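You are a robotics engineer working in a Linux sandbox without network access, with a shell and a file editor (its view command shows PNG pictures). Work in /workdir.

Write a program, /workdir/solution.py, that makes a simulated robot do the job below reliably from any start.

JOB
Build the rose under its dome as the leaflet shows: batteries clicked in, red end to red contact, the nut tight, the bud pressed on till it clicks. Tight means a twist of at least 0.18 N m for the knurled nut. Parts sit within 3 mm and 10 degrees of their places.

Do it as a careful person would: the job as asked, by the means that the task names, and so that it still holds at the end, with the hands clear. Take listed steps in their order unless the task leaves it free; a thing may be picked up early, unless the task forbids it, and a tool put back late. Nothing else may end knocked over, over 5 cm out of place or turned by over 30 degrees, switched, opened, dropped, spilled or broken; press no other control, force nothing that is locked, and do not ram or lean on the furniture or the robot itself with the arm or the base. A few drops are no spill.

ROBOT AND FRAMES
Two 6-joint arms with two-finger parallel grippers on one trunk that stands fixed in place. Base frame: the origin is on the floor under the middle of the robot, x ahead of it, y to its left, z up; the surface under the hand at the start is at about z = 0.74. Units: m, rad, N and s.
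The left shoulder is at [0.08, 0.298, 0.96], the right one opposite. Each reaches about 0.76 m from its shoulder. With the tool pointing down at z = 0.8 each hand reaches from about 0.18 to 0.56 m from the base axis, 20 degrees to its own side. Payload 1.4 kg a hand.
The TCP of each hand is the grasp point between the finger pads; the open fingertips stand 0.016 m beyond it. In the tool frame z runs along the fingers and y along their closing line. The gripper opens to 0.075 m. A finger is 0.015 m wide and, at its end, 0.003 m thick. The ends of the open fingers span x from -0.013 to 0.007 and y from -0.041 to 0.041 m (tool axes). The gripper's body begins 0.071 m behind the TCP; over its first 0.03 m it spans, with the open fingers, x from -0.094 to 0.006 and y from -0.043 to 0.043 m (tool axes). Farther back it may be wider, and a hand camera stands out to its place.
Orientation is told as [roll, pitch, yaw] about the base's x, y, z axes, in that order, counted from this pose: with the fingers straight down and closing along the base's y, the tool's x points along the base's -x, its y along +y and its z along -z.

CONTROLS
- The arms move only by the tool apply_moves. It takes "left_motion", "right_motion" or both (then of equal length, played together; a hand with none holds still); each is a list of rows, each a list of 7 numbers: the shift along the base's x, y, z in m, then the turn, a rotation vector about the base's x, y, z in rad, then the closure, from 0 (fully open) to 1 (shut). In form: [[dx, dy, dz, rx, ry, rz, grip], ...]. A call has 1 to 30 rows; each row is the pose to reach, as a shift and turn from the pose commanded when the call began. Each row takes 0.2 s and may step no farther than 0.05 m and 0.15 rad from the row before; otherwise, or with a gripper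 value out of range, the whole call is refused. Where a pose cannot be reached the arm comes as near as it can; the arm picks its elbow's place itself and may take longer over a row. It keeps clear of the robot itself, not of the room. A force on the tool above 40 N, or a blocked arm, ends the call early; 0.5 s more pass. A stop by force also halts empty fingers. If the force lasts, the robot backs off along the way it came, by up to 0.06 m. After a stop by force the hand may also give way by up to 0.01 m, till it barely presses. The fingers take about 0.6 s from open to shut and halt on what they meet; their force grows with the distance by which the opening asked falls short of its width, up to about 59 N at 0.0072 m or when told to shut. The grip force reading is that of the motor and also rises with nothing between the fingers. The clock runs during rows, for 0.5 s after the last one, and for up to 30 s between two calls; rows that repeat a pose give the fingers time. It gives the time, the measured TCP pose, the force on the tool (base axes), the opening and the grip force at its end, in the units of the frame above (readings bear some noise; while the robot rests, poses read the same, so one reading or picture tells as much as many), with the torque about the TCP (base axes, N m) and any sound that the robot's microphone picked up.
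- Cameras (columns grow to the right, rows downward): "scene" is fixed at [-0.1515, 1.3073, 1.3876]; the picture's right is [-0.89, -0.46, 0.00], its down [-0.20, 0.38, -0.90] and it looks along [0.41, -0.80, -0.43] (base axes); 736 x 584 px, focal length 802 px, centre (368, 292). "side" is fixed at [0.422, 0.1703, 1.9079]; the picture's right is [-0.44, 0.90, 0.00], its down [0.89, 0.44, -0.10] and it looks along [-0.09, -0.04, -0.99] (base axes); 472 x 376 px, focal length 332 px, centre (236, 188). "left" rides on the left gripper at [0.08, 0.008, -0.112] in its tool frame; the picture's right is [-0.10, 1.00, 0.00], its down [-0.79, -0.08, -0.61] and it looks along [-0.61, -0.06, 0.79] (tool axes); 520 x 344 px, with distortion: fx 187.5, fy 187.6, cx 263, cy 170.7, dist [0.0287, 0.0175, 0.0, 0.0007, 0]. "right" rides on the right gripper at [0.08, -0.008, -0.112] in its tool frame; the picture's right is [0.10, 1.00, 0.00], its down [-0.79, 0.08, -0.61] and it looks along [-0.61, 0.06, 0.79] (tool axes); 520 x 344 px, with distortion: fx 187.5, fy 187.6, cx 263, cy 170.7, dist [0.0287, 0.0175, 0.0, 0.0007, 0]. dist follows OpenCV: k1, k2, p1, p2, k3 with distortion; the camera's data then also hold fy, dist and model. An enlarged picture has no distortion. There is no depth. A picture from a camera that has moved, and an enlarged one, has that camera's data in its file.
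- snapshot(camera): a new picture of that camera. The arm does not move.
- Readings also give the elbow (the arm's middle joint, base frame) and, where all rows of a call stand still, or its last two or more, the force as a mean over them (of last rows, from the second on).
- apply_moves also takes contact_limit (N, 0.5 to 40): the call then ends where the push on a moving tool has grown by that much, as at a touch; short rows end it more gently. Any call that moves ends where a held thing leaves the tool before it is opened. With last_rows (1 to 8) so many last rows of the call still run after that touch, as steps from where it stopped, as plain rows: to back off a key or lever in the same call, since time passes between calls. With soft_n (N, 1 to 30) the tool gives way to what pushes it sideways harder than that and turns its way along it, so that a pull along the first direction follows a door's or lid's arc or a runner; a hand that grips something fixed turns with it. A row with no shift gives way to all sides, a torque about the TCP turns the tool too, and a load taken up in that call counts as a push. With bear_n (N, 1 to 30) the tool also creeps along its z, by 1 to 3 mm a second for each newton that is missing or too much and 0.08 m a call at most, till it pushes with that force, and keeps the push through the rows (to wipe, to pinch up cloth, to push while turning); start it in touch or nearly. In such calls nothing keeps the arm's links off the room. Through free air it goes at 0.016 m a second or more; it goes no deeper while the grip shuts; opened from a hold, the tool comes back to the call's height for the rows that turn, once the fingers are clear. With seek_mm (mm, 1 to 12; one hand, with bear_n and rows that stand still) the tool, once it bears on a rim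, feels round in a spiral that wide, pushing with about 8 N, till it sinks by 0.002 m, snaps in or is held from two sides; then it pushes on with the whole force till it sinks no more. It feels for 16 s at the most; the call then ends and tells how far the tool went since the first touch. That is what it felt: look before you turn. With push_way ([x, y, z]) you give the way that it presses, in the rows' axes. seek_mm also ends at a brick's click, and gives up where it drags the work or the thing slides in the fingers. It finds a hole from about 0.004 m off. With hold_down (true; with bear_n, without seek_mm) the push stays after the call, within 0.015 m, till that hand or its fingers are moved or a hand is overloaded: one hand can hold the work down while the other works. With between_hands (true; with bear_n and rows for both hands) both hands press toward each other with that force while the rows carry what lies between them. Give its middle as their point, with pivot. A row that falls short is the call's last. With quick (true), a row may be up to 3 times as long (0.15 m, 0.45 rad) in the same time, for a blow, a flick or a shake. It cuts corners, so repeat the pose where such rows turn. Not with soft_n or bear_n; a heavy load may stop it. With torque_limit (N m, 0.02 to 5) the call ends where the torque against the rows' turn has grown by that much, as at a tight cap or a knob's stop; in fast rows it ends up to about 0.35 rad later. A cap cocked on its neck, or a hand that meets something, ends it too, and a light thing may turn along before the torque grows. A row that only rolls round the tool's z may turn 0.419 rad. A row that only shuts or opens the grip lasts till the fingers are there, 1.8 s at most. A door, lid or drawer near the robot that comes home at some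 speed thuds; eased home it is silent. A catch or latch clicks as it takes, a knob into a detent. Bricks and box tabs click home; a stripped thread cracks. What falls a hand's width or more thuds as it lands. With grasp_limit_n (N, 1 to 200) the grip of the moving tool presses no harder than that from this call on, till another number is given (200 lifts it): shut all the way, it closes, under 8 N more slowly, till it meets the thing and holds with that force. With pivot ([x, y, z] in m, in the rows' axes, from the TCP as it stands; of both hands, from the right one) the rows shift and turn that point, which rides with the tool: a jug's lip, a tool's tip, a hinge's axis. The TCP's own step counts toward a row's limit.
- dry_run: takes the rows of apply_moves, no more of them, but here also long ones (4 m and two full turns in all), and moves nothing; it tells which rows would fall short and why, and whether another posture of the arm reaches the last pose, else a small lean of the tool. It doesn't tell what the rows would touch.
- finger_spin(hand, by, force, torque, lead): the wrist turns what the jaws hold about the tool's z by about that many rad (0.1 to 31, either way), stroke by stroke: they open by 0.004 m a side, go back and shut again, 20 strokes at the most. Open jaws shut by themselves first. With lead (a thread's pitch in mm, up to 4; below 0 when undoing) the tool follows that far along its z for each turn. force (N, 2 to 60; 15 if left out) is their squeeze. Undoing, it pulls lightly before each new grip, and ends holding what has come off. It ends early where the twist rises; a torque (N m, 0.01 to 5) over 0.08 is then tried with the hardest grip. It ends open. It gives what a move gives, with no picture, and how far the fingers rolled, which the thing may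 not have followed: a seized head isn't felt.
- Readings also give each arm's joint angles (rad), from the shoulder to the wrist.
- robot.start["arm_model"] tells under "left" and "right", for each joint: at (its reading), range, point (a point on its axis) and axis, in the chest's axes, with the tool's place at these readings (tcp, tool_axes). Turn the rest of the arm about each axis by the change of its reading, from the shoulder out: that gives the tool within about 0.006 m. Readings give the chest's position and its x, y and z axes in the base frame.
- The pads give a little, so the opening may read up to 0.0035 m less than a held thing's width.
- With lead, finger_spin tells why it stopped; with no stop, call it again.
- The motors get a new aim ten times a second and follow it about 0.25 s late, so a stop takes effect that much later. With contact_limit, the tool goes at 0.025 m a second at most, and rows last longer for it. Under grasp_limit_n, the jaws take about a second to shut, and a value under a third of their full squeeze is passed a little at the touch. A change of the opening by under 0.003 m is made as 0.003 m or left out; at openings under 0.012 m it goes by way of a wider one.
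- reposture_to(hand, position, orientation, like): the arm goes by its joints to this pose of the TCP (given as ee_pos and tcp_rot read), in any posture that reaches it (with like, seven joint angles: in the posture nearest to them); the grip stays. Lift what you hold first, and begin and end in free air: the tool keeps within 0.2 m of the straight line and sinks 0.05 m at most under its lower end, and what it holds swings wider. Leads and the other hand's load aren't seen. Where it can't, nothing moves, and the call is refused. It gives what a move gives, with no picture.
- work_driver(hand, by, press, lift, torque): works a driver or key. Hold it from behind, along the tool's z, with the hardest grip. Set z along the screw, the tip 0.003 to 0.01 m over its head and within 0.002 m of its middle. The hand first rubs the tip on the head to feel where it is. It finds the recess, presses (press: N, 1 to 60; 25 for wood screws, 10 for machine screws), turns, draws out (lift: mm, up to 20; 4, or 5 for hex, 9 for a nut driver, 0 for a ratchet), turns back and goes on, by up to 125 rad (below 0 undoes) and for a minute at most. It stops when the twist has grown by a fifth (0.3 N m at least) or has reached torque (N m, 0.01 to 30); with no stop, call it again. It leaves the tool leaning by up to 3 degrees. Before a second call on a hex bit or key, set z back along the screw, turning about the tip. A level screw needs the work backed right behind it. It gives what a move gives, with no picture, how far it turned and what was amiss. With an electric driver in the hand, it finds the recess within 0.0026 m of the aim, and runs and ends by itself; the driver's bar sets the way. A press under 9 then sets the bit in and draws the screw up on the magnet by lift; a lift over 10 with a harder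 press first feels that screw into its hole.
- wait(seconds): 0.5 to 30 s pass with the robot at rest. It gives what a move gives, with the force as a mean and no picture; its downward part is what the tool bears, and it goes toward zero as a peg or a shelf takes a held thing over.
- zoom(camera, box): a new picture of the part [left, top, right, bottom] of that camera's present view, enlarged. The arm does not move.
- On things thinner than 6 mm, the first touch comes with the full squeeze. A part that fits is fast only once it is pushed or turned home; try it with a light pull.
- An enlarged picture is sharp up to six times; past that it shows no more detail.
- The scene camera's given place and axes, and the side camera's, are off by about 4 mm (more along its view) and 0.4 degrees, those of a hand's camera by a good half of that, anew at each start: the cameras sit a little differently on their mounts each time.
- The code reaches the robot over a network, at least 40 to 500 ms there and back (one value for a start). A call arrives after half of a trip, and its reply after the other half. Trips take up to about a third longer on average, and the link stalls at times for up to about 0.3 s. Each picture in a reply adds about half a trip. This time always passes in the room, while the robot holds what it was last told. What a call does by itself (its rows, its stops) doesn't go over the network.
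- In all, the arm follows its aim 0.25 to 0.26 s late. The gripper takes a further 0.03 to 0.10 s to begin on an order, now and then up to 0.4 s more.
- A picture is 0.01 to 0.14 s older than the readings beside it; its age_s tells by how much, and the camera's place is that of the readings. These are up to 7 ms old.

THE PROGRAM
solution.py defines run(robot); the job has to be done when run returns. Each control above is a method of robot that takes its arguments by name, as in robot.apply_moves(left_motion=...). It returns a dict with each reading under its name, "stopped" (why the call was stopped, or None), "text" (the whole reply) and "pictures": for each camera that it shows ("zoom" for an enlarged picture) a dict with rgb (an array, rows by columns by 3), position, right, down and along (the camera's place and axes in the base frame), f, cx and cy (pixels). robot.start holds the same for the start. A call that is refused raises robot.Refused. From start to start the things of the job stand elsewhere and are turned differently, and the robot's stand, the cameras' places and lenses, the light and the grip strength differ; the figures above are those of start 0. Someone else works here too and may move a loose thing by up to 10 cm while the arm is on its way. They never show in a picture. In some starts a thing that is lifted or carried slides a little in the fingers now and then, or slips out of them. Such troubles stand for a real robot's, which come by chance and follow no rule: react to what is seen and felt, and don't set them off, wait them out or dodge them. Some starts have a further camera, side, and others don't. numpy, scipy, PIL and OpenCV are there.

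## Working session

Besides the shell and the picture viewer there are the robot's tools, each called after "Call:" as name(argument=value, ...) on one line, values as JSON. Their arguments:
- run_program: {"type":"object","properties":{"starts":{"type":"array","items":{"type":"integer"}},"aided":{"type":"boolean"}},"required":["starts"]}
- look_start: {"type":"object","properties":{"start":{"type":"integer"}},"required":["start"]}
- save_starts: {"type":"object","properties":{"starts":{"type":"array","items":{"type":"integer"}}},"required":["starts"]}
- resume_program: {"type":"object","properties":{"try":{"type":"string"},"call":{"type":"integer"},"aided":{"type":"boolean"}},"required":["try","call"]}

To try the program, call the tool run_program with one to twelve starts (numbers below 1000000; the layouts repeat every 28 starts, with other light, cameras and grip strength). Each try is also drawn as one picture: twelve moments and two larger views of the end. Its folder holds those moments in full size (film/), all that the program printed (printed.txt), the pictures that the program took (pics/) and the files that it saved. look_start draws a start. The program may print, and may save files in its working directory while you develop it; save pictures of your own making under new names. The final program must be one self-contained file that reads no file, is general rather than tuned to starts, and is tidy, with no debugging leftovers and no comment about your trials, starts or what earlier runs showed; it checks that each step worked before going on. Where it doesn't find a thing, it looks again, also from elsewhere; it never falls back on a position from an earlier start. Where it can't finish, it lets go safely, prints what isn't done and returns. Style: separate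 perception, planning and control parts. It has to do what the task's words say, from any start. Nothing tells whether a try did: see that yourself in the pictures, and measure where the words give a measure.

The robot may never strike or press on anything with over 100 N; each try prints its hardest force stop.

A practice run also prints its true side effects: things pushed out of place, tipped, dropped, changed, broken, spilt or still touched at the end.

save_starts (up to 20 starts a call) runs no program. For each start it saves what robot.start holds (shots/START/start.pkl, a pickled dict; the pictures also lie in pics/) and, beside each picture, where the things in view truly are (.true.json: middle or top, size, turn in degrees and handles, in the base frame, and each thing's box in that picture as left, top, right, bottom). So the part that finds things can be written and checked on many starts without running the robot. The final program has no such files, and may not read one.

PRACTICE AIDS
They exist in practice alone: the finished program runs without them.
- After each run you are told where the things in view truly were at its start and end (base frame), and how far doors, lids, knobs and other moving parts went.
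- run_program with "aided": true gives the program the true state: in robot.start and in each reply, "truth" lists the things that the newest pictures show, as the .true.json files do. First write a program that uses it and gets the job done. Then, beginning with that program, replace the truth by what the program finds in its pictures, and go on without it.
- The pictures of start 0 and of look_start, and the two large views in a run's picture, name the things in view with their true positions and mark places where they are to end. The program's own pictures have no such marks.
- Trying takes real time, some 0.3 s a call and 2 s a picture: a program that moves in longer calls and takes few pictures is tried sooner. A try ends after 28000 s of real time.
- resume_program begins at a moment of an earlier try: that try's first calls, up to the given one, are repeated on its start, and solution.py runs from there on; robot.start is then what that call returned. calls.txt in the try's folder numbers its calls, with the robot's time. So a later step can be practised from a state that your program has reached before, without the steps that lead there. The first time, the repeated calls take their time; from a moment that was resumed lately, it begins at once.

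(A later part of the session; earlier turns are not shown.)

```bash
cd /workdir; cat src/job.py; cat src/control.py
```

```text
import collections
import cv2
import numpy as np
from geometry import *
from kinematics import *
from shapes import *
from calibration import *
from control import *
from cameras import *
from leaflet import *
from planner import *
from survey import *
from sight import *
from skills import *
from fitter import *
from screwing import *
from scout import *

# ----------------------------------------------------------------------------
# The leaflet's steps in turn, each checked and tried again if need be.
# ----------------------------------------------------------------------------
TRIES = 7
SETBACKS = (Trouble, ArithmeticError, LookupError, ValueError, cv2.error)


class Job:
    def __init__(self, robot):
        calibration = Calibration()
        self.rig, self.models = Rig(robot, calibration.arms), calibration.arms
        cameras = Cameras(self.rig, calibration)
        self.bench = first_look(self.rig, cameras)
        self.sight = Sight(self.rig, cameras, self.bench)
        self.hands = Hands(self.rig, self.sight, self.bench)
        self.scout = Scout(self.hands)
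        self.fitted, self.done, self.strays = {}, set(), []

    def planner(self, thing, step):
        return Planner(self.models, self.bench, thing, step)

    def on_base(self, thing):
        return np.linalg.norm((thing.middle - self.bench.of(BASE)[0].middle)[:2]) < 0.07

    def fell_home(self, step, thing):
        """Whether a part that was lost over the base is seen in or just off its seat; it is then booked as it lies."""
        base = self.bench.of(BASE)[0]
        seats, lost = step.seat @ thing.kind.turns, thing.pose
        thing.place = seats[turn_angles(base.pose @ seats, lost).argmin()]
        thing.put_on(self.bench.of(step.target)[0], base.pose @ thing.place)
        self.fitted[step.name] = thing
        look, seated = self.inspect(step, self.scout.views_of_base())
        if not seated:
            self.unfit(step.name, thing.holder.pose @ look.links[thing].pose if look.agreement(thing) > LIKELY else lost)
        return look.agreement(thing) > LIKELY

    def take_stock(self, step):
        """Finds again whatever has been moved or lost, and what is needed for a step."""
        self.strays += [thing for thing in self.scout.moved_things() if thing not in self.strays]
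        while self.strays:
            thing = self.strays.pop()
            if thing in self.bench.things and thing.holder is None and not (
                    thing.kind is step.kind and step.name not in self.fitted and self.on_base(thing) and self.fell_home(step, thing)):
                self.scout.search(thing.kind, thing.middle)
        for needed in (BASE, step.kind):
            if self.bench.lacks(needed) and not self.scout.search(needed):
                raise Trouble(f"the {needed.name} is not to be found")

    def plan_pick(self, step):
        """The planner of the handiest part for a step, and its move. One that lies amiss on the base comes first.

        Proper grasps go before makeshift ones and those before dragging, until they have failed twice.
        """
        things = [thing for thing in self.bench.of(step.kind) if thing.holder is None]
        planners = [self.planner(thing, step) for thing in list(filter(self.on_base, things)) or things]
        ways = [Planner.pick, Planner.snatch, Planner.drag]
        for rank in range(len(ways)):
            plans = [(planner, move) for planner in planners
                     if (move := ways[(rank + len(planner.thing.failures) // 2) % len(ways)](planner, planner.thing.pose))]
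            if plans:
                return min(plans, key=lambda plan: plan[1].cost + len(plan[0].thing.failures))
        raise Trouble(f"no hand can pick up the {step.kind.name}")

    def pick_up(self, step):
        for _ in range(6):
            planner, move = self.plan_pick(step)
            thing, spin = planner.thing, inverse(planner.thing.pose) @ move.part
            note("PLAN", step.name, move.hand, "%.1f" % move.cost, np.arccos(-move.tool[2, 2]) / DEG + 1, "w", move.grasp.width, "makeshift" * (move.grasp not in planner.grasps), move.shift)  # dev
            thing.failures += (move.tool,)
            look = self.hands.approach(thing, move)
            confirmed = planner.confirm(move, thing.pose @ spin)
            if confirmed and move.shift is None:
                return self.hands.pick(thing, confirmed, look, max(LIFT, step.entry * self.on_base(thing)))
            if confirmed:
                self.hands.drag(thing, confirmed, look, move.shift)
        raise Trouble(f"there is no room for the fingers at the {step.kind.name}")

    def fetch(self, step):
        """Gets a part into a hand that can seat it; gives the part and that hand's move."""
        for _ in range(7):
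            if not any(map(self.hands.load, HANDS)):
                self.pick_up(step)
            thing = next(filter(None, map(self.hands.load, HANDS)))
            planner, hand, held = self.planner(thing, step), thing.holder.hand, self.hands.held(thing)
            if move := planner.seat(hand, held):
                note("seat", "%.1f" % move.cost, np.arccos(-move.tool[2, 2]) / DEG + 1, move.release)  # dev
                return thing, move
            if move := planner.handover(hand, held):
                self.hands.hand_over(thing, move)
            elif move := planner.stage(hand, held):
                note("stage", move.part[:3, 3])  # dev
                self.hands.set_down(thing, move)
            elif move := planner.turn_over(hand, held):
                note("turn over")  # dev
                self.hands.hand_over(thing, move)
            else:
                self.put_away(step)
        raise Trouble(f"no hand can seat the {step.name}")

    def inspect(self, step, views):
        """Looks for a part in and above its seat; gives the look, and whether it has the part in the seat."""
        thing = self.fitted[step.name]
        seat = inverse(thing.holder.place) @ thing.place
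        higher = [shifted(seat, height * UP) for height in np.arange(6 * MM, step.mouth + 6 * MM, 6 * MM)]
        doubts = {**neighbour_doubts(self.bench, thing.holder, thing.middle), thing: loose(thing.kind, 2.5 * MM, 4 * DEG)}
        look = self.sight.locate(views, thing, doubts, higher)
        found = look.links[thing].pose
        miss = apply(found, thing.kind.mesh.middle) - apply(seat, thing.kind.mesh.middle)
        note("raw", miss)  # dev
        miss[2] -= np.clip(miss[2], 0, 0 if thing.clicked else step.leeway)
        near = np.linalg.norm(miss[:2]) < step.tolerance and abs(miss[2]) < 3.5 * MM
        lean = turn_angles(found, seat) if thing.kind.symmetry in (1, 4) else np.arccos(min(1, found[:3, 2] @ seat[:3, 2]))
        note("CHECK", look, thing, thing.holder, miss, "%.0f" % (lean / DEG))  # dev
        return look, look.agreement(thing) > LIKELY and near and lean < 10 * DEG

    def unfit(self, name, transform):
        """Counts a part as loose again."""
        thing = self.fitted.pop(name)
        thing.put_on(None, transform)
        thing.clicked = False
        self.done.discard(name)
        return thing

    def audit(self, views):
        """Strikes off the parts that these views show to be gone from their seats."""
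        for name, thing in reversed(list(self.fitted.items())):
            look = self.sight.examine(views, built_doubts(thing))
            share, count = look.fit.agreement(look.links[thing])
            note("audit", name, "%.2f" % share, count)  # dev
            if share < 0.25 and count > 150 and not any(other.holder is thing for other in self.fitted.values()):
                self.strays.append(self.unfit(name, thing.pose))

    def check(self, step, hand):
        """Makes sure that a part that was let go is in its seat; one that is seen nowhere else is taken to be."""
        thing = self.fitted[step.name]
        marks, points = marks_on(thing), box(thing.middle, thing.kind.mesh.radius + 0.01)
        look, seated = self.inspect(step, self.sight.pictures(hand, marks, points, 2))
        if not seated:
            views = self.scout.views_round(marks, box(thing.middle, thing.kind.mesh.radius + 0.03), 2)
            look, seated = self.inspect(step, views)
        if seated:
            look.adopt()
        elif look.misplaced(thing):
            raise Missing(self.bench.of(BASE)[0])
        elif look.agreement(thing) > LIKELY:
            self.unfit(step.name, thing.holder.pose @ look.links[thing].pose)
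        else:
            self.audit(views)
            if step.name in self.fitted and self.scout.lies_elsewhere(thing):
                self.bench.things.remove(self.unfit(step.name, thing.pose))
        if step.name not in self.fitted:
            raise Trouble("it is not in its seat")

    def recover(self, step):
        """Gets the hands clear after trouble, and finds out whether they still hold anything."""
        for hand in HANDS:
            thing = self.hands.load(hand)
            if thing:
                self.hands.rise(hand, 0.04)
            self.rig.regain(hand)
            if thing and not self.hands.check_hold(thing):
                self.put_away(step)
                raise Missing(thing)

    def put_away(self, step):
        for thing in filter(None, map(self.hands.load, HANDS)):
            move = self.planner(thing, step).put_away(thing.holder.hand, self.hands.held(thing), thing.pose)
            if move:
                self.hands.set_down(thing, move)

    def click_in(self, step):
        thing = self.fitted[step.name]
        move = self.planner(thing, step).press()
        if not move:
            raise Trouble("no hand can press it home")
        note("poke", move.hand, "%.1f" % move.cost, np.arccos(-move.tool[2, 2]) / DEG + 1)  # dev
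        press_home(self.hands, thing, move)
        self.check(step, move.hand)
        if not thing.clicked:
            raise Trouble("it does not click")

    def carry_out(self, step):
        hand = HANDS[0]
        if step.name not in self.fitted:
            thing, move = self.fetch(step)
            hand = move.hand
            (Covering if step.kind is DOME else Insertion)(self.hands, thing, step, self.bench.of(step.target)[0], move).run()
            self.fitted[step.name] = thing
        self.check(step, hand)
        if step.kind is NUT:
            Screwing(self.hands, self.fitted[step.name], self.bench.of(BASE)[0]).run()
        if step.clicks and not self.fitted[step.name].clicked:
            self.click_in(step)
        self.done.add(step.name)
        self.rig.clicked = False

    def steps_left(self):
        return [step for step in STEPS if step.name not in self.done]

    def next_step(self):
        steps = self.steps_left()
        alike = [step for step in steps if step.kind is steps[0].kind]
        begun = [step for step in alike if step.name in self.fitted]
        if begun:
            return begun[0]
        if steps[0].kind in IN_ANY_ORDER and self.bench.of(BASE):
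            return hardest_first(self.models, self.bench, alike)[0]
        return steps[0]

    def stand_down(self, step):
        """Sets down what is held and takes the hands clear."""
        for action in (lambda: self.put_away(step), *[lambda hand=hand: self.hands.park(hand) for hand in HANDS]):
            try:
                action()
            except SETBACKS as trouble:
                print(trouble)

    def run(self):
        failures, step, troubled = collections.Counter(), None, False
        while self.steps_left() and max(failures.values(), default=0) < TRIES:
            try:
                if troubled:
                    self.recover(step)
                step = self.next_step()
                self.take_stock(step)
                self.carry_out(step)
                troubled = False
                checkpoint(self, step)  # dev
            except SETBACKS as trouble:
                print(f"{step.name}: {trouble}")
                isinstance(trouble, Trouble) or print(__import__("traceback").format_exc())  # dev
                note("TROUBLE", str(trouble))  # dev
                self.strays += [trouble.thing] if isinstance(trouble, Missing) else []
                failures[step.name] += 1
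                troubled = True
        self.stand_down(step)
        left = [step.name for step in self.steps_left()]
        print("Not done: " + ", ".join(left) if left else "The rose stands under its dome.")


def checkpoint(job, step):  # dev
    pass  # dev


def run(robot):
    Job(robot).run()
import re
from contextlib import suppress
import numpy as np
from scipy.spatial.transform import Rotation
from geometry import *
from kinematics import *
from armmodel import *
from robotshape import *

# ----------------------------------------------------------------------------
# Rows for the arms, with their errors and their friction made up for.
# ----------------------------------------------------------------------------
FRICTION, FRICTION_BY_LOAD = np.array([[3.6, 1.5, 6.0, 4.3, 4.8, 4.5], [0, 1.15, 0, 0, 8.0, 0]]) * 1e-3
SAG, SAG_BY_LOAD = np.array([[-0.4, 0.8, -2.5, 1.8, 0, 0], [0, -0.28, 0, 0, -3.0, 0]]) * 1e-3
ROW_SHIFT, ROW_TURN, ROW_JOINT = 0.044, 0.13, 0.25
MOST_ROWS = 30
LEANS = np.array([np.eye(4)] + [turn(axis, angle * DEG) for angle in (0.5, 1, 2, 3, 4.5, 6, 8)
                                for axis in [UP, -UP, *[(np.cos(way), np.sin(way), 0) for way in np.arange(12) * 30 * DEG]]])


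def note(*words):  # dev
    pass  # dev


class Trouble(Exception):
    """A step did not go as planned."""


class Stance:
    """How an arm stands at rest: its readings, how far they lag the command, and its opening."""

    def __init__(self, model, joints, lag, width):
        self.model, self.joints, self.lag, self.width = model, joints, lag, width

    @property
    def true_joints(self):
        return self.joints + self.model.joint_errors(self.joints, self.lag)

    @property
    def tool(self):
        return self.model.tool(self.joints, self.lag)


class Arm:
    """What is known of one arm and what it was last told."""

    def __init__(self, model, reply):
        self.model, self.hand, self.chain = model, model.hand, model.chain
        self.command, self.command_known = read_tool(reply, self.hand), False
        self.closure, self.weight = 0.0, 0.0
        self.read(reply)

    def read(self, reply):
        self.reading = list(reply[self.hand + "_joint angles"])
        joints = read_joints(reply, self.hand)
        lag = self.chain.solve(self.command) - joints
        self.command_known &= abs(lag).max() < 0.07
        self.stance = Stance(self.model, joints, np.nan_to_num(lag), reply[self.hand + "_width"])

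    @property
    def pose(self):
        return self.stance.tool

    @property
    def joints(self):
        return self.stance.true_joints

    @property
    def width(self):
        return self.stance.width

    def opening(self, width):
        """Sets the opening for the rows to come."""
        self.closure = float(np.clip(1 - width / FULL_OPENING, 0, 1))

    def lags(self, joints, push):
        """How far the joints lag while the tool pushes with this force, and how much more as they move."""
        weight = self.model.weight_torques(joints)
        pushing = self.chain.jacobian(joints)[:3].T @ (push + self.weight * UP)
        return SAG + SAG_BY_LOAD * weight + pushing / JOINT_STIFFNESS, FRICTION + FRICTION_BY_LOAD * abs(weight - pushing)

    def commands(self, path, pushes=None):
        """Poses to command so that the true joints pass these angles in turn, with the tool pushing so."""
        before, poses = self.joints, []
        standing, friction = self.lags(before, np.zeros(3))
        drag = np.clip((self.stance.lag - standing) / friction, -1, 1)
        for joints, push in zip(path, np.broadcast_to(0.0 if pushes is None else pushes, (len(path), 3))):
            drag = np.clip(drag + (joints - before) / 0.002, -1, 1)
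            standing, friction = self.lags(joints, push)
            lag = standing + drag * friction
            readings = joints - self.model.joint_errors(joints - self.model.values[self.model.ZERO], lag)
            poses.append(self.chain.forward(readings + lag))
            before = joints
        return poses

    def paced(self, path, speed):
        """The joint angles for each row along a path from where the arm stands; speed 1 is the fastest."""
        corners = np.vstack([self.joints, path])
        parts = np.ceil(abs(np.diff(corners, axis=0)).max(1) / 0.03 + 1e-9).astype(int)
        dense = np.vstack([np.linspace(a, b, n, endpoint=False) for a, b, n in zip(corners, corners[1:], parts)]
                          + [corners[-1]])
        tools = self.chain.forward(dense)
        steps = np.max([np.linalg.norm(np.diff(tools[:, :3, 3], axis=0), axis=1) / ROW_SHIFT,
                        turn_angles(tools[1:], tools[:-1]) / ROW_TURN,
                        abs(np.diff(dense, axis=0)).max(1) / ROW_JOINT], 0)
        way = np.r_[0, np.cumsum(steps + 1e-9)] / speed
        shares = np.r_[0.5, np.ones(max(0, int(np.ceil(way[-1] - 1.5)))), 0.65, 0.3, 0.1]
        marks = np.cumsum(shares) / shares.sum() * way[-1]
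        return np.column_stack([np.interp(marks, way, angles) for angles in dense.T])

    def within_limits(self, poses):
        """These commands, with more put in where a row would be too long."""
        rows = [self.command]
        for goal in poses:
            step = difference(goal, rows[-1])
            parts = int(max(np.linalg.norm(step[:3]) / 0.049, np.linalg.norm(step[3:]) / 0.147)) + 1
            rows += [*between(rows[-1], goal, parts + 1)[1:-1], goal] if parts > 1 else [goal]
        return rows[1:]

    def eased(self, tool, pivot=FINGERTIP * UP):
        """The pose, leant about a point in its frame by as little as brings it within reach."""
        centre = pose(apply(tool, pivot))
        tools = centre @ LEANS @ inverse(centre) @ tool
        return tools[np.argmax(self.model.slack(self.model.solve(tools)) > 0.01)]

    def line(self, tools):
        """The joint angles on straight lines from where the tool is through these poses."""
        corners = [self.pose, *tools]
        path = self.model.solve(np.vstack([between(a, b, 9)[1:] for a, b in zip(corners, corners[1:])]))
        if self.model.slack(path).min() < -0.01:
            raise Trouble(f"the {self.hand} arm cannot reach there")
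        return path


class Rig:
    """The robot's controls; clicked tells whether a click has been heard since it was last cleared."""

    def __init__(self, robot, models):
        self.robot, self.reply = robot, robot.start
        self.arms = {hand: Arm(models[hand], robot.start) for hand in HANDS}
        self.clicked = False

    def call(self, name, **arguments):
        try:
            self.reply = getattr(self.robot, name)(**arguments)
        except self.robot.Refused as refusal:
            raise Trouble(str(refusal))
        self.clicked |= bool(re.search("snap|click", str(self.reply.get("heard"))))
        return self.reply

    def read(self, hands):
        for hand in hands:
            self.arms[hand].read(self.reply)

    def stances(self):
        return {hand: arm.stance for hand, arm in self.arms.items()}

    def play(self, poses, opening=None, **options):
        """Commands these poses for each hand, a row each; the fingers go to the opening once the hand is under way."""
        poses = {hand: self.arms[hand].within_limits(goals) for hand, goals in poses.items()}
        count = max(map(len, poses.values()))
        for first in range(0, count, MOST_ROWS):
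            motions, ends = {}, {}
            for hand, row_poses in poses.items():
                arm = self.arms[hand]
                rows = motions[hand + "_motion"] = []
                for row in range(first, min(count, first + MOST_ROWS)):
                    ends[hand] = row_poses[min(row, len(row_poses) - 1)]
                    if opening is not None and row == min(4, count // 2):
                        arm.opening(opening)
                    rows.append([*map(float, difference(ends[hand], arm.command)), arm.closure])
            stopped = self.call("apply_moves", **motions, **options)["stopped"]
            if stopped:
                for hand, arm in self.arms.items():
                    arm.command, arm.command_known = read_tool(self.reply, hand), False
                self.read(HANDS)
                raise Trouble(stopped)
            for hand in poses:
                self.arms[hand].command = ends[hand]
            self.read(poses)

    def regain(self, hand):
        """Makes the commanded pose known again; only in free air."""
        arm = self.arms[hand]
        if not arm.command_known:
            angles = Rotation.from_matrix(arm.command[:3, :3] @ TOOL_DOWN).as_euler("xyz")
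            before = arm.pose  # dev
            with suppress(Trouble):
                self.call("reposture_to", hand=hand, position=arm.command[:3, 3].tolist(), orientation=angles.tolist(),
                          like=arm.reading)
                arm.command_known = True
            self.read([hand])
            note("regain", hand, difference(arm.pose, before), arm.command_known)  # dev

    def follow(self, paths, speed=1.0, opening=None):
        """Moves the hands along paths of true joint angles."""
        self.play({hand: self.arms[hand].commands(self.arms[hand].paced(path, speed)) for hand, path in paths.items()}, opening)

    def glide(self, hand, *tools, speed=0.3):
        """Moves the tool in straight lines through these poses."""
        self.follow({hand: self.arms[hand].line(tools)}, speed)

    def trim(self, hand, goal, point, within):
        """Corrects the tool until this point in its frame lies where it would at the goal."""
        arm, aim = self.arms[hand], goal
        for _ in range(3):
            miss = apply(goal, point) - apply(arm.pose, point)
            if np.linalg.norm(miss * (1, 1, 0.5)) < within:
                return
            self.glide(hand, aim)
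            aim = shifted(aim, 0.6 * (apply(goal, point) - apply(arm.pose, point)))

    def press(self, hand, goal, force):
        """Goes to a pose, pushes there with this force and eases off; gives the tool's pose at the height of the push."""
        arm = self.arms[hand]
        joints, rows = arm.line([goal])[-1], int(np.linalg.norm(force) / 4) + 2
        ramp = np.r_[np.linspace(0, 1, rows + 1)[1:], 1][:, None] * force
        self.play({hand: arm.commands(np.r_[np.linspace(arm.joints, joints, rows + 1)[1:], [joints]], ramp)})
        pressed = arm.pose
        self.play({hand: arm.commands([arm.joints] * (rows // 2), np.linspace(force, 0 * force, rows // 2 + 1)[1:])})
        return pressed

    def wipe(self, hand, goal, force):
        """Presses down where the tool is, moves to the goal against the friction, and eases off."""
        arm = self.arms[hand]
        path = arm.paced(arm.line([goal]), 0.2)
        push = force * (0.4 * unit(goal[:3, 3] - arm.pose[:3, 3]) - UP)
        pushes = [*np.linspace(0 * UP, -force * UP, 3), *[push] * len(path), -force * UP, 0 * UP]
        self.play({hand: arm.commands([*[arm.joints] * 3, *path, *path[[-1, -1]]], np.array(pushes))})

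    def unload(self, hand):
        """Stops making up for the weight of what the hand has set down."""
        arm = self.arms[hand]
        if arm.weight:
            self.play({hand: arm.commands([arm.joints] * 2, [arm.weight / 2 * -UP, arm.weight * -UP])})
            arm.weight = 0.0

    def open_to(self, hand, width):
        self.play({hand: [self.arms[hand].command]}, width)

    def shut(self, hand, force=200):
        self.arms[hand].closure = 1.0
        self.play({hand: [self.arms[hand].command]}, grasp_limit_n=force)
```

```bash
cd /workdir; cat src/skills.py; cat src/armmodel.py; cat src/sight.py
```

```text
import itertools
import numpy as np
from geometry import *
from kinematics import *
from shapes import *
from control import *
from collision import *
from grasps import *
from planner import *
from sight import *
from leaflet import *

# ----------------------------------------------------------------------------
# Picking up, handing over and setting down.
# ----------------------------------------------------------------------------
GRIP_FORCES = {LARGE_RING: 20, SMALL_RING: 20, PETAL: 40}
WEIGHTS = {DOME: 1.8}
DRAG_FORCE = 3
EMPTY = 0.4 * MM
LOOKOUTS = np.array(list(itertools.product((0.22, 0.36, 0.5), (-0.1, 0.08, 0.26, 0.44, 0.6), (0.98, 1.1))))


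class Missing(Trouble):
    """A thing is not where it was thought to be."""

    def __init__(self, thing):
        super().__init__(f"the {thing.kind.name} is not where it was")
        self.thing = thing


class Hands:
    """What the two hands do with one part at a time."""

    def __init__(self, rig, sight, bench):
        self.rig, self.sight, self.bench, self.arms = rig, sight, bench, rig.arms
        self.grasp = None

    def load(self, hand):
        return next((thing for thing in self.bench.things if thing.holder is self.arms[hand]), None)

    def body(self, hand, joints=None, first=0):
        arm, load = self.arms[hand], self.load(hand)
        return arm_balls(arm.model, arm.joints if joints is None else joints, arm.width,
                         load and load_balls(load.kind, load.local), fine=False, first=first)

    def router(self, hand, opening=0.0):
        arm, load = self.arms[hand], self.load(hand)
        obstacles = Obstacles.of([thing.shape for thing in self.bench.things if thing is not load],
                                 self.body(OTHER[hand])[:, :3])
        return Router(arm.model, obstacles, max(arm.width, opening), load and load_balls(load.kind, load.local))

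    def travel(self, hand, joints, opening=None):
        """Moves a hand to a posture, clear of everything; tells whether there was a way."""
        arm, load = self.arms[hand], self.load(hand)
        if abs(joints - arm.joints).max() < 0.06 and opening is None:
            return True
        router = self.router(hand, opening or 0.0)
        if router.width > arm.width + 4 * MM and router.room(arm.joints) < 4 * MM:
            for higher in router.raised(arm.joints, 0.05):
                self.travel(hand, higher)
        path = router.route(arm.joints, joints)
        if path:
            self.rig.follow({hand: path}, 0.6 if load and load.kind is DOME else 1.0, opening)
            self.rig.regain(hand)
        return bool(path)

    def rise(self, hand, height=None):
        """Lifts a hand straight up: so far, or else until it is higher than anything on the bench."""
        arm = self.arms[hand]
        height = height or TABLE_HEIGHT + 0.22 - arm.pose[2, 3]
        router = self.router(hand)
        router.ends = [(arm.joints, router.room(arm.joints))]
        for higher in router.raised(arm.joints, height) if height > 0.01 else ():
            if router.clear(arm.joints, higher):
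                self.rig.follow({hand: [higher]}, 0.7)

    def park(self, hand):
        """Takes a hand out of the way; the other one goes first if it has to."""
        if not (self.travel(hand, PARKED) or self.travel(OTHER[hand], PARKED) and self.travel(hand, PARKED)):
            raise Trouble(f"no clear way for the {hand} arm")

    def reach(self, hand, tool, opening=None):
        """Brings a hand to a pose; the other one makes way if it is empty."""
        joints, other = self.arms[hand].model.solve(tool), OTHER[hand]
        if self.arms[hand].model.slack(joints) < -0.01:
            raise Trouble(f"the {hand} arm cannot reach there")
        crowded = not self.load(other) and Obstacles([self.body(other)[:, :3]]).room(self.body(hand, joints), 0.09) < 0.08
        if crowded or not self.travel(hand, joints, opening):
            if not self.load(other):
                self.park(other)
            if not self.travel(hand, joints, opening):
                raise Trouble(f"no clear way for the {hand} arm")

    def post(self, hand, marks, eyes, better_than=0.0):
        """Takes a hand's camera to where it adds most to the views of these marks from these places, if there is such a place."""
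        arm = self.arms[hand]
        spots = LOOKOUTS * (1, arm.chain.side, 1)
        tools = np.array([pose(spot, frame(way, np.cross(UP, way))) @ turn(UP, roll)
                          for spot, way in zip(spots, marks.mean(0) - spots) for roll in (-0.9, 0, 0.9)])
        postures = arm.model.solve(tools[strain(arm.model, tools, 0.12) < np.inf])
        router, other = self.router(hand), Obstacles([self.body(OTHER[hand])[:, :3]])
        merits = np.array([self.sight.worth_from(hand, joints, marks, eyes) - 0.12 * abs(joints - arm.joints) @ Router.WEIGHTS
                           for joints in postures])
        return any(other.room(self.body(hand, joints), 0.07) > 0.06 and router.room(joints) > Router.MARGIN - MM
                   and self.travel(hand, joints) for joints in postures[np.argsort(-merits)[:sum(merits > better_than)]])

    def watch(self, main, marks, wanted=0.45):
        """Posts the other hand's camera where it sees these marks from a second side, if no camera does."""
        best = self.sight.witnesses(main, marks)[0][1]
        if best < wanted:
            self.post(OTHER[main], marks, [self.sight.eye(main)], best)

    def held(self, thing):
        """The grasp by which a part is now held."""
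        width = np.clip(self.grasp.width, thing.holder.width, thing.holder.width + 3.5 * MM)
        return Grasp(thing.kind, inverse(thing.local), width, places=self.grasp.places, passes=self.grasp.passes)

    def take(self, hand, thing, grasp):
        """Shuts the fingers on a part; tells whether they found it."""
        arm = self.arms[hand]
        self.rig.shut(hand, GRIP_FORCES.get(thing.kind, 200) / (2 if thing.kind is PETAL and grasp.width > 0.02 else 1))
        note("shut", arm.width, self.rig.reply[hand + "_grip_force"])  # dev
        return arm.width > EMPTY and abs(arm.width - grasp.width) < (5 if grasp.places else 15) * MM

    def check_hold(self, thing):
        """Finds how the part sits in the fingers; tells whether it was seen there."""
        arm, points = thing.holder, box(thing.middle, thing.kind.mesh.radius + 5 * MM)
        if arm.width < EMPTY:
            thing.put_on(None, thing.pose)
            arm.weight = 0.0
            raise Missing(thing)
        for others in (1, 3):
            views = self.sight.pictures(arm.hand, marks_on(thing), points, others)
            look = self.sight.locate(views, thing, {thing: loose(thing.kind, 2 * MM)}, swung(thing))
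            note("hold", look, thing)  # dev
            if look.agreement(thing) > POSSIBLE:
                return bool(look.adopt())
            self.watch(arm.hand, marks_on(thing), 1.0)
        return False

    def close_in(self, hand, goal):
        """Brings the open fingers round a part; if they end up aside, they go back and come again."""
        arm, start, aim = self.arms[hand], self.arms[hand].pose, goal
        for tolerance in (2.2 * MM, 2.6 * MM, 3.2 * MM):
            self.rig.glide(hand, backed(aim, 0.02), aim)
            miss = apply(goal, FINGERTIP * UP) - apply(arm.pose, FINGERTIP * UP)
            note("at grasp", -miss, "elbow %.2f" % arm.joints[2])  # dev
            if np.linalg.norm(miss) < tolerance:
                return
            self.rig.glide(hand, backed(aim, 0.02))
            if np.linalg.norm(miss) > 7 * MM:
                break
            aim = shifted(aim, 0.5 * miss)
        self.rig.glide(hand, start)
        raise Trouble(f"something is in the way of the {hand} hand")

    def spot(self, hand, thing):
        """Finds a part that lies before this hand; gives the look."""
        views = self.sight.pictures(hand, marks_on(thing), box(thing.middle, thing.kind.mesh.radius + 8 * MM))
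        look = self.sight.locate(views, thing, {thing: loose(thing.kind, 2 * MM, 5 * DEG)})
        note("before pick", look, thing)  # dev
        if look.agreement(thing) < POSSIBLE:
            raise Missing(thing)
        return look.adopt()

    def approach(self, thing, move):
        self.reach(move.hand, backed(move.tool, STANDOFF), move.opening)
        return self.spot(move.hand, thing)

    def pick(self, thing, move, look, height=LIFT):
        hand, arm = move.hand, self.arms[move.hand]
        if abs(arm.width - move.opening) > 2 * MM:
            self.rig.open_to(hand, move.opening)
        goal = look.correction(arm) @ move.tool
        self.close_in(hand, goal)
        miss = difference(arm.pose, goal)[:3] @ goal[:3, :3] * (1, 0, 1)
        if not self.take(hand, thing, move.grasp):
            self.let_go(hand, thing, move.opening)
            raise Trouble(f"the fingers missed the {thing.kind.name}")
        self.grasp, arm.weight, thing.failures = move.grasp, WEIGHTS.get(thing.kind, 0.0), ()
        thing.put_on(arm, arm.pose @ pose(-miss) @ inverse(move.grasp.settled) @ inverse(move.part) @ thing.pose)
        self.rig.glide(hand, *self.lifts(arm, height))
        self.check_hold(thing)

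    def drag(self, thing, move, look, shift):
        arm = self.arms[move.hand]
        goal = look.correction(arm) @ move.tool
        self.rig.glide(arm.hand, shifted(backed(goal, 0.01), 6 * MM * UP), goal)
        note("on it", difference(arm.pose, goal))  # dev
        self.rig.wipe(arm.hand, shifted(goal, shift), DRAG_FORCE)
        note("dragged", difference(arm.pose, shifted(goal, shift)))  # dev
        thing.pose, thing.failures = shifted(thing.pose, shift), ()
        self.rig.glide(arm.hand, shifted(arm.pose, 0.012 * UP), shifted(backed(arm.pose, 0.03), 0.02 * UP))
        self.spot(arm.hand, thing)

    def lifts(self, arm, height):
        """The poses by which a part is lifted clear; it is drawn in if the arm is at full stretch."""
        first = arm.eased(shifted(arm.pose, (height - LIFT / 2) * UP))
        inward = unit((arm.chain.foot - first[:3, 3]) * (1, 1, 0))
        tops = np.array([shifted(first, LIFT / 2 * (UP + inward * share)) for share in (0, 0.5, 1, 2)])
        return [first, *tops[arm.model.slack(arm.model.solve(tops)) > 0.02][:1]]

    def let_go(self, hand, thing, opening):
        """Opens the fingers and draws them back until they are clear of the part."""
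        arm = self.arms[hand]
        self.rig.unload(hand)
        self.rig.open_to(hand, opening)
        part, back = Obstacles([surface(*thing.shape)]), backed(arm.pose, 0.02)
        for distance in (0.03, 0.045, 0.06, 0.08):
            if arm.model.slack(arm.model.solve(backed(arm.pose, distance))) > 0:
                back = backed(arm.pose, distance)
                if part.room(moved(back, hand_balls(0.0, False))) > 8 * MM:
                    break
        self.rig.glide(hand, back, speed=0.4)

    def hand_over(self, thing, move):
        giver, taker = thing.holder, self.arms[move.hand]
        self.reach(giver.hand, move.part @ inverse(thing.local))
        self.reach(taker.hand, backed(thing.pose @ move.grasp.pose, STANDOFF), move.opening)
        points = box(thing.middle, thing.kind.mesh.radius + 8 * MM)
        look = self.sight.locate(self.sight.pictures(taker.hand, marks_on(thing), points, 2), thing,
                                 {thing: loose(thing.kind, 1.5 * MM, 4 * DEG)})
        note("before handover", look, thing)  # dev
        if look.agreement(thing) < POSSIBLE:
            raise Trouble(f"the {thing.kind.name} is not seen in the fingers")
        look.adopt()
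        self.close_in(taker.hand, look.correction(taker) @ inverse(look.correction(giver)) @ thing.pose @ move.grasp.pose)
        if not self.take(taker.hand, thing, move.grasp):
            self.let_go(taker.hand, thing, move.opening)
            raise Trouble(f"the {taker.hand} hand missed the {thing.kind.name}")
        opening, self.grasp = self.grasp.width + 12 * MM, move.grasp
        thing.put_on(taker, taker.pose @ inverse(move.grasp.settled))
        self.let_go(giver.hand, thing, opening)
        self.check_hold(thing)

    def set_down(self, thing, move):
        arm = thing.holder
        goal = move.part @ inverse(thing.local)
        self.reach(arm.hand, shifted(goal, LIFT * UP))
        self.rig.glide(arm.hand, shifted(goal, -1.5 * MM * UP))
        thing.put_on(None, move.part)
        thing.stages += (move.part,)
        self.let_go(arm.hand, thing, move.opening)
import numpy as np
from geometry import *
from kinematics import *

# ----------------------------------------------------------------------------
# Where an arm truly is, given what its motors read.
# ----------------------------------------------------------------------------
JOINT_STIFFNESS = np.array([80.0, 80.0, 80.0, 10.0, 10.0, 10.0])
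LINK_MASSES = np.array([1.47, 0.98, 0.47, 0.40, 0.70])
JOINT_SCATTER = np.array([1.1, 0.6, 0.6, 0.6, 0.8, 0.8]) * 1e-3


def camera_mount(side):
    axes = np.array([[-0.0973 * side, 0.9953, 0.0], [-0.7873, -0.077 * side, -0.6117]])
    return pose([0.0796, 0.0079 * side, -0.1115], frame(np.cross(*axes), axes[1]))


class ArmModel:
    """An arm with its errors: camera seat, joint zeros, flex, play and the seat of its foot."""

    SEAT, ZERO, FLEX, PLAY, LAG, FOOT = (slice(6 * i, 6 * i + 6) for i in range(6))
    USUAL = np.r_[np.zeros(12), [0, 0.8, 1.0, 5.0, 8.0, 0], [0, 0, 0, 1.5, 1.5, 0],
                  [-300, -60, -50, -50, -100, -130], np.zeros(6)] * 1e-3
    DOUBT = np.r_[[2.5, 2.5, 4, 4, 4, 4], [20, 20, 20, 35, 30, 30], [0.01, 0.4, 0.6, 2, 4, 0.01],
                  [0.01, 0.01, 0.01, 1.5, 1.5, 0.01], [100, 40, 30, 30, 60, 60], [15, 15, 15, 15, 15, 0.01]] * 1e-3

    def __init__(self, hand):
        self.hand = hand
        self.chain = CHAINS[hand]
        self.mount = camera_mount(self.chain.side)
        self.values, self.expected, self.doubt = self.USUAL.copy(), self.USUAL.copy(), np.diag(self.DOUBT ** 2)

    @property
    def foot(self):
        shift = self.values[self.FOOT]
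        return pose(self.chain.foot + shift[:3], rotation(shift[3:])) @ pose(-self.chain.foot)

    @property
    def camera_in_tool(self):
        seat = self.values[self.SEAT]
        return self.mount @ pose(seat[:3], rotation(seat[3:]))

    def weight_torques(self, joints):
        points, axes, tool = self.chain.links(joints)
        centres = np.vstack([(points[1:5] + points[2:6]) / 2, apply(tool, [-0.044, 0, -0.09])])
        arms = centres[None] - points[:, None]
        carried = np.arange(6)[:, None] <= np.arange(1, 6)[None]
        moments = np.cross(arms, -9.81 * UP) * (LINK_MASSES * carried)[..., None]
        return (moments.sum(1) * axes).sum(1)

    def terms(self, joints, lag):
        """Matrix that turns the zero, flex, play and lag values into joint errors."""
        torque = self.weight_torques(joints)
        lag = np.clip(lag, [-0.007, -0.06, -0.06, -0.06, -0.02, -0.02], [0.007, 0.06, 0.06, 0.06, 0.02, 0.02])
        return np.hstack([np.eye(6), np.diag(torque), np.diag(np.tanh(torque / 0.03)), np.diag(lag)])

    def joint_errors(self, joints, lag):
        return self.terms(joints, lag) @ self.values[self.ZERO.start:self.LAG.stop]

    def tool(self, joints, lag):
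        """True tool pose at these readings; lag is the command less the reading."""
        return self.foot @ self.chain.forward(joints + self.joint_errors(joints, lag))

    def solve(self, tools):
        """The true joint angles for these tool poses."""
        return self.chain.solve(inverse(self.foot) @ tools)

    def forward(self, joints):
        return self.foot @ self.chain.forward(joints)

    def slack(self, joints):
        """How far both the true angles and their readings stand from the joints' ends."""
        return np.minimum(self.chain.slack(joints), self.chain.slack(joints - self.values[self.ZERO]))

    def give(self, joints, push):
        """How far the command has to lie beyond the tool for it to push so."""
        slopes = self.chain.jacobian(joints)[:3]
        return np.linalg.norm(slopes @ (slopes.T @ push / JOINT_STIFFNESS))

    def camera(self, joints, lag):
        """True camera pose, and how it changes with the model's values and with the joints."""
        terms = self.terms(joints, lag)
        true = joints + terms @ self.values[self.ZERO.start:self.LAG.stop]
        placed = self.chain.forward(true) @ self.camera_in_tool
        by_joints = self.chain.jacobian(true, placed[:3, 3])
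        by_foot = np.eye(6)
        by_foot[:3, 3:] = -skew(placed[:3, 3] - self.chain.foot)
        by_seat = np.kron(np.eye(2), placed[:3, :3])
        return self.foot @ placed, np.hstack([by_seat, by_joints @ terms, by_foot]), by_joints
import copy
import itertools
import numpy as np
from geometry import *
from kinematics import *
from shapes import *
from robotshape import *
from fitting import *
from spotting import *
from bench import *
from control import *
from cameras import *

# ----------------------------------------------------------------------------
# Close looks: parts, what they go into and the hands, all fitted to the same pictures.
# ----------------------------------------------------------------------------
WIDE = (5 * MM, 2.5 * MM, 1.3 * MM, 0.8 * MM)
CERTAIN, LIKELY, POSSIBLE = 0.68, 0.52, 0.42
STANDING = spread([2 * MM, 2 * MM, 0.3 * MM], [3e-3, 3e-3, 2 * DEG])
ADRIFT = spread([8 * MM, 8 * MM, 0.3 * MM], [3e-3, 3e-3, 2 * DEG])
SLIDES = 12 * MM * np.array([0 * UP, X_AXIS, -X_AXIS, Y_AXIS, -Y_AXIS])
SEATED = spread([0.25 * MM, 0.25 * MM, 0.4 * MM], [1.2 * DEG, 1.2 * DEG, 2.5 * DEG])


def loose(kind, shift=4 * MM, angle=8 * DEG):
    return free_link(kind, np.eye(4), shift, angle).covariance


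def built_doubts(thing):
    """The doubts about a built-in part and all that carries it."""
    return {thing: STANDING} if thing.holder is None else {**built_doubts(thing.holder), thing: SEATED}


def neighbour_doubts(bench, holder, spot):
    """The doubts about what carries a part, and about the other parts that it carries near this spot."""
    return {**built_doubts(holder), **{thing: SEATED for thing in bench.things
                                       if thing.holder is holder and np.linalg.norm(thing.middle - spot) < 0.035}}


def marks_on(thing, below=np.inf):
    """A few points spread over a thing, up to this height over its lowest."""
    points = apply(thing.pose, thing.kind.mesh.scatter(4 * MM)[0])
    points = points[points[:, 2] < points[:, 2].min() + below]
    return points[::len(points) // 30 + 1]


def swung(thing):
    """Poses in the hand to which a part may have swung between the fingertips."""
    tips = pose((FINGERTIP - 4 * MM) * UP)
    return [tips @ at(pitch=angle) @ inverse(tips) @ thing.local for angle in ((4, -4, 9, -9) if thing.kind is DOME else (12, -12))]


def box(centre, radius):
    return centre + radius * np.vstack([np.eye(3), -np.eye(3)])


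class Look:
    """The outcome of a fit; nothing changes until it is adopted."""

    def __init__(self, fit, links, tools):
        self.fit, self.links, self.tools = fit, links, tools

    def agreement(self, *things):
        shares, counts = np.transpose([self.fit.agreement(self.links[thing]) for thing in things])
        return shares @ counts / max(counts.sum(), 25)

    def misplaced(self, thing):
        """Whether the things that were fitted beside this one should show, but do not."""
        others = [other for other in self.links if other is not thing]
        return sum(self.fit.agreement(self.links[other])[1] for other in others) > 60 and self.agreement(*others) < 0.35

    def adopt(self):
        for thing, link in self.links.items():
            thing.local = link.pose
        return self

    def correction(self, arm):
        """What turns a pose among the things into the pose that this arm has to be sent to."""
        stance = next(stance for stance in self.tools if stance.model is arm.model)
        return stance.tool @ inverse(self.tools[stance].pose)


class Sight:
    def __init__(self, rig, cameras, bench):
        self.rig, self.cameras, self.bench = rig, cameras, bench

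    def eye(self, camera):
        return self.cameras.lens(camera).pose[:3, 3]

    def worth(self, lens, marks, eyes, stances):
        """How much a camera adds to the views of these marks that were had from these other places."""
        middle = marks.mean(0)
        way = lens.pose[:3, 3] - middle
        clear = lens.inside(lens.project(marks), 8) & (way @ lens.pose[:3, 2] < 0)
        if not clear.any():
            return 0.0
        others = [thing.shape for thing in self.bench.things if np.linalg.norm(thing.middle - middle) > 0.03]
        clear &= ~meets(lens, marks, others + robot_shapes(stances), 5 * MM)[0]
        crossing = min((np.linalg.norm(np.cross(unit(way), unit(eye - middle))) for eye in eyes), default=1)
        return min(1, lens.focal * SHARPEST_ZOOM * MM / np.linalg.norm(way) / 2.5) * clear.mean() * crossing

    def witnesses(self, main, marks):
        """The other cameras with their worth, the best first."""
        worths = {camera: self.worth(self.cameras.lens(camera), marks, [self.eye(main)], self.rig.stances())
                  for camera in self.cameras.lenses if camera != main}
        return sorted(worths.items(), key=lambda entry: -entry[1])

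    def worth_from(self, hand, joints, marks, eyes):
        """The worth that this hand's camera would have at another posture."""
        model = self.rig.arms[hand].model
        stances = {**self.rig.stances(), hand: Stance(model, joints - model.values[model.ZERO], np.zeros(6), 0.02)}
        lens = copy.copy(self.cameras.lens(hand))
        lens.links = [Link(model.forward(joints) @ model.camera_in_tool)]
        return self.worth(lens, marks, eyes, stances)

    def pictures(self, main, marks, points, more=1):
        """Enlarged pictures that hold these points, from the main camera and those that add most on the marks."""
        cameras = [main] + [camera for camera, worth in self.witnesses(main, marks)[:more] if worth > 0.12]
        views = [self.cameras.enlarge(camera, points) for camera in cameras]
        return [view for view in views if view]

    def examine(self, views, doubts, reaches=WIDE, guesses=None):
        """Fits these things, each within its doubt of where it is on its holder, or of a guess at that."""
        tools = self.cameras.calibration.place(views)
        links = {thing: Link((guesses or {}).get(thing, thing.local), doubt) for thing, doubt in doubts.items()}

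        def chain(holder, view):
            if holder is None:
                return []
            if not isinstance(holder, Thing):
                return [tools[view.stances[holder.hand]]]
            return chain(holder.holder, view) + [links.get(holder) or Link(holder.local)]

        middle = np.mean([thing.middle for thing in doubts], 0)
        sightings = [(view, thing.kind.mesh, chain(thing, view)) for view in views for thing in doubts]
        sightings += [(view, fingers_shape(stance.width), [tools[stance]]) for view in views for stance in view.stances.values()
                      if np.linalg.norm(stance.tool[:3, 3] - middle) < 0.25]
        scenery = {view: self.bench.scenery(middle, *doubts) + robot_shapes(view.stances, False) for view in views}
        return Look(Fit(sightings, scenery.get).solve(reaches), links, tools)

    def anchor(self, views, doubts):
        """As examine; if the base, with what is built on it, has slid, it is followed."""
        look, base = self.examine(views, doubts), next((thing for thing in doubts if thing.kind is BASE), None)
        built = [thing for thing in doubts if thing is base or thing.holder in doubts]
        if base and look.agreement(*built) < LIKELY:
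            for shift in SLIDES:
                wide = self.examine(views, {**doubts, base: ADRIFT}, (12 * MM, 8 * MM, *WIDE), {base: shifted(base.local, shift)})
                note("slid?", shift, "%.2f %.2f" % (look.agreement(*built), wide.agreement(*built)), wide.links[base].pose[:3, 3] - base.local[:3, 3])  # dev
                if wide.agreement(*built) > max(LIKELY, look.agreement(*built) + 0.15):
                    base.local = wide.links[base].pose
                    return self.examine(views, doubts)
        return look

    def locate(self, views, thing, doubts, guesses=()):
        """As anchor; if the thing is not surely where it is expected, these guesses and the poses near it are tried."""

        def trials():
            yield from guesses
            holder = thing.pose @ inverse(thing.local)
            for found in itertools.islice(nearby_poses(thing.kind, thing.pose, views, self.bench.scenery(thing.middle, thing)), 5):
                yield inverse(holder) @ found

        best = self.anchor(views, doubts)
        merit = best.agreement(thing) + 0.04
        for guess in trials() if merit < CERTAIN + 0.04 else ():
            look = self.examine(views, {**doubts, thing: loose(thing.kind)}, WIDE, {thing: guess})
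            if look.agreement(thing) > merit:
                best, merit = look, look.agreement(thing)
                if merit > CERTAIN + 0.08:
                    break
        return best
```

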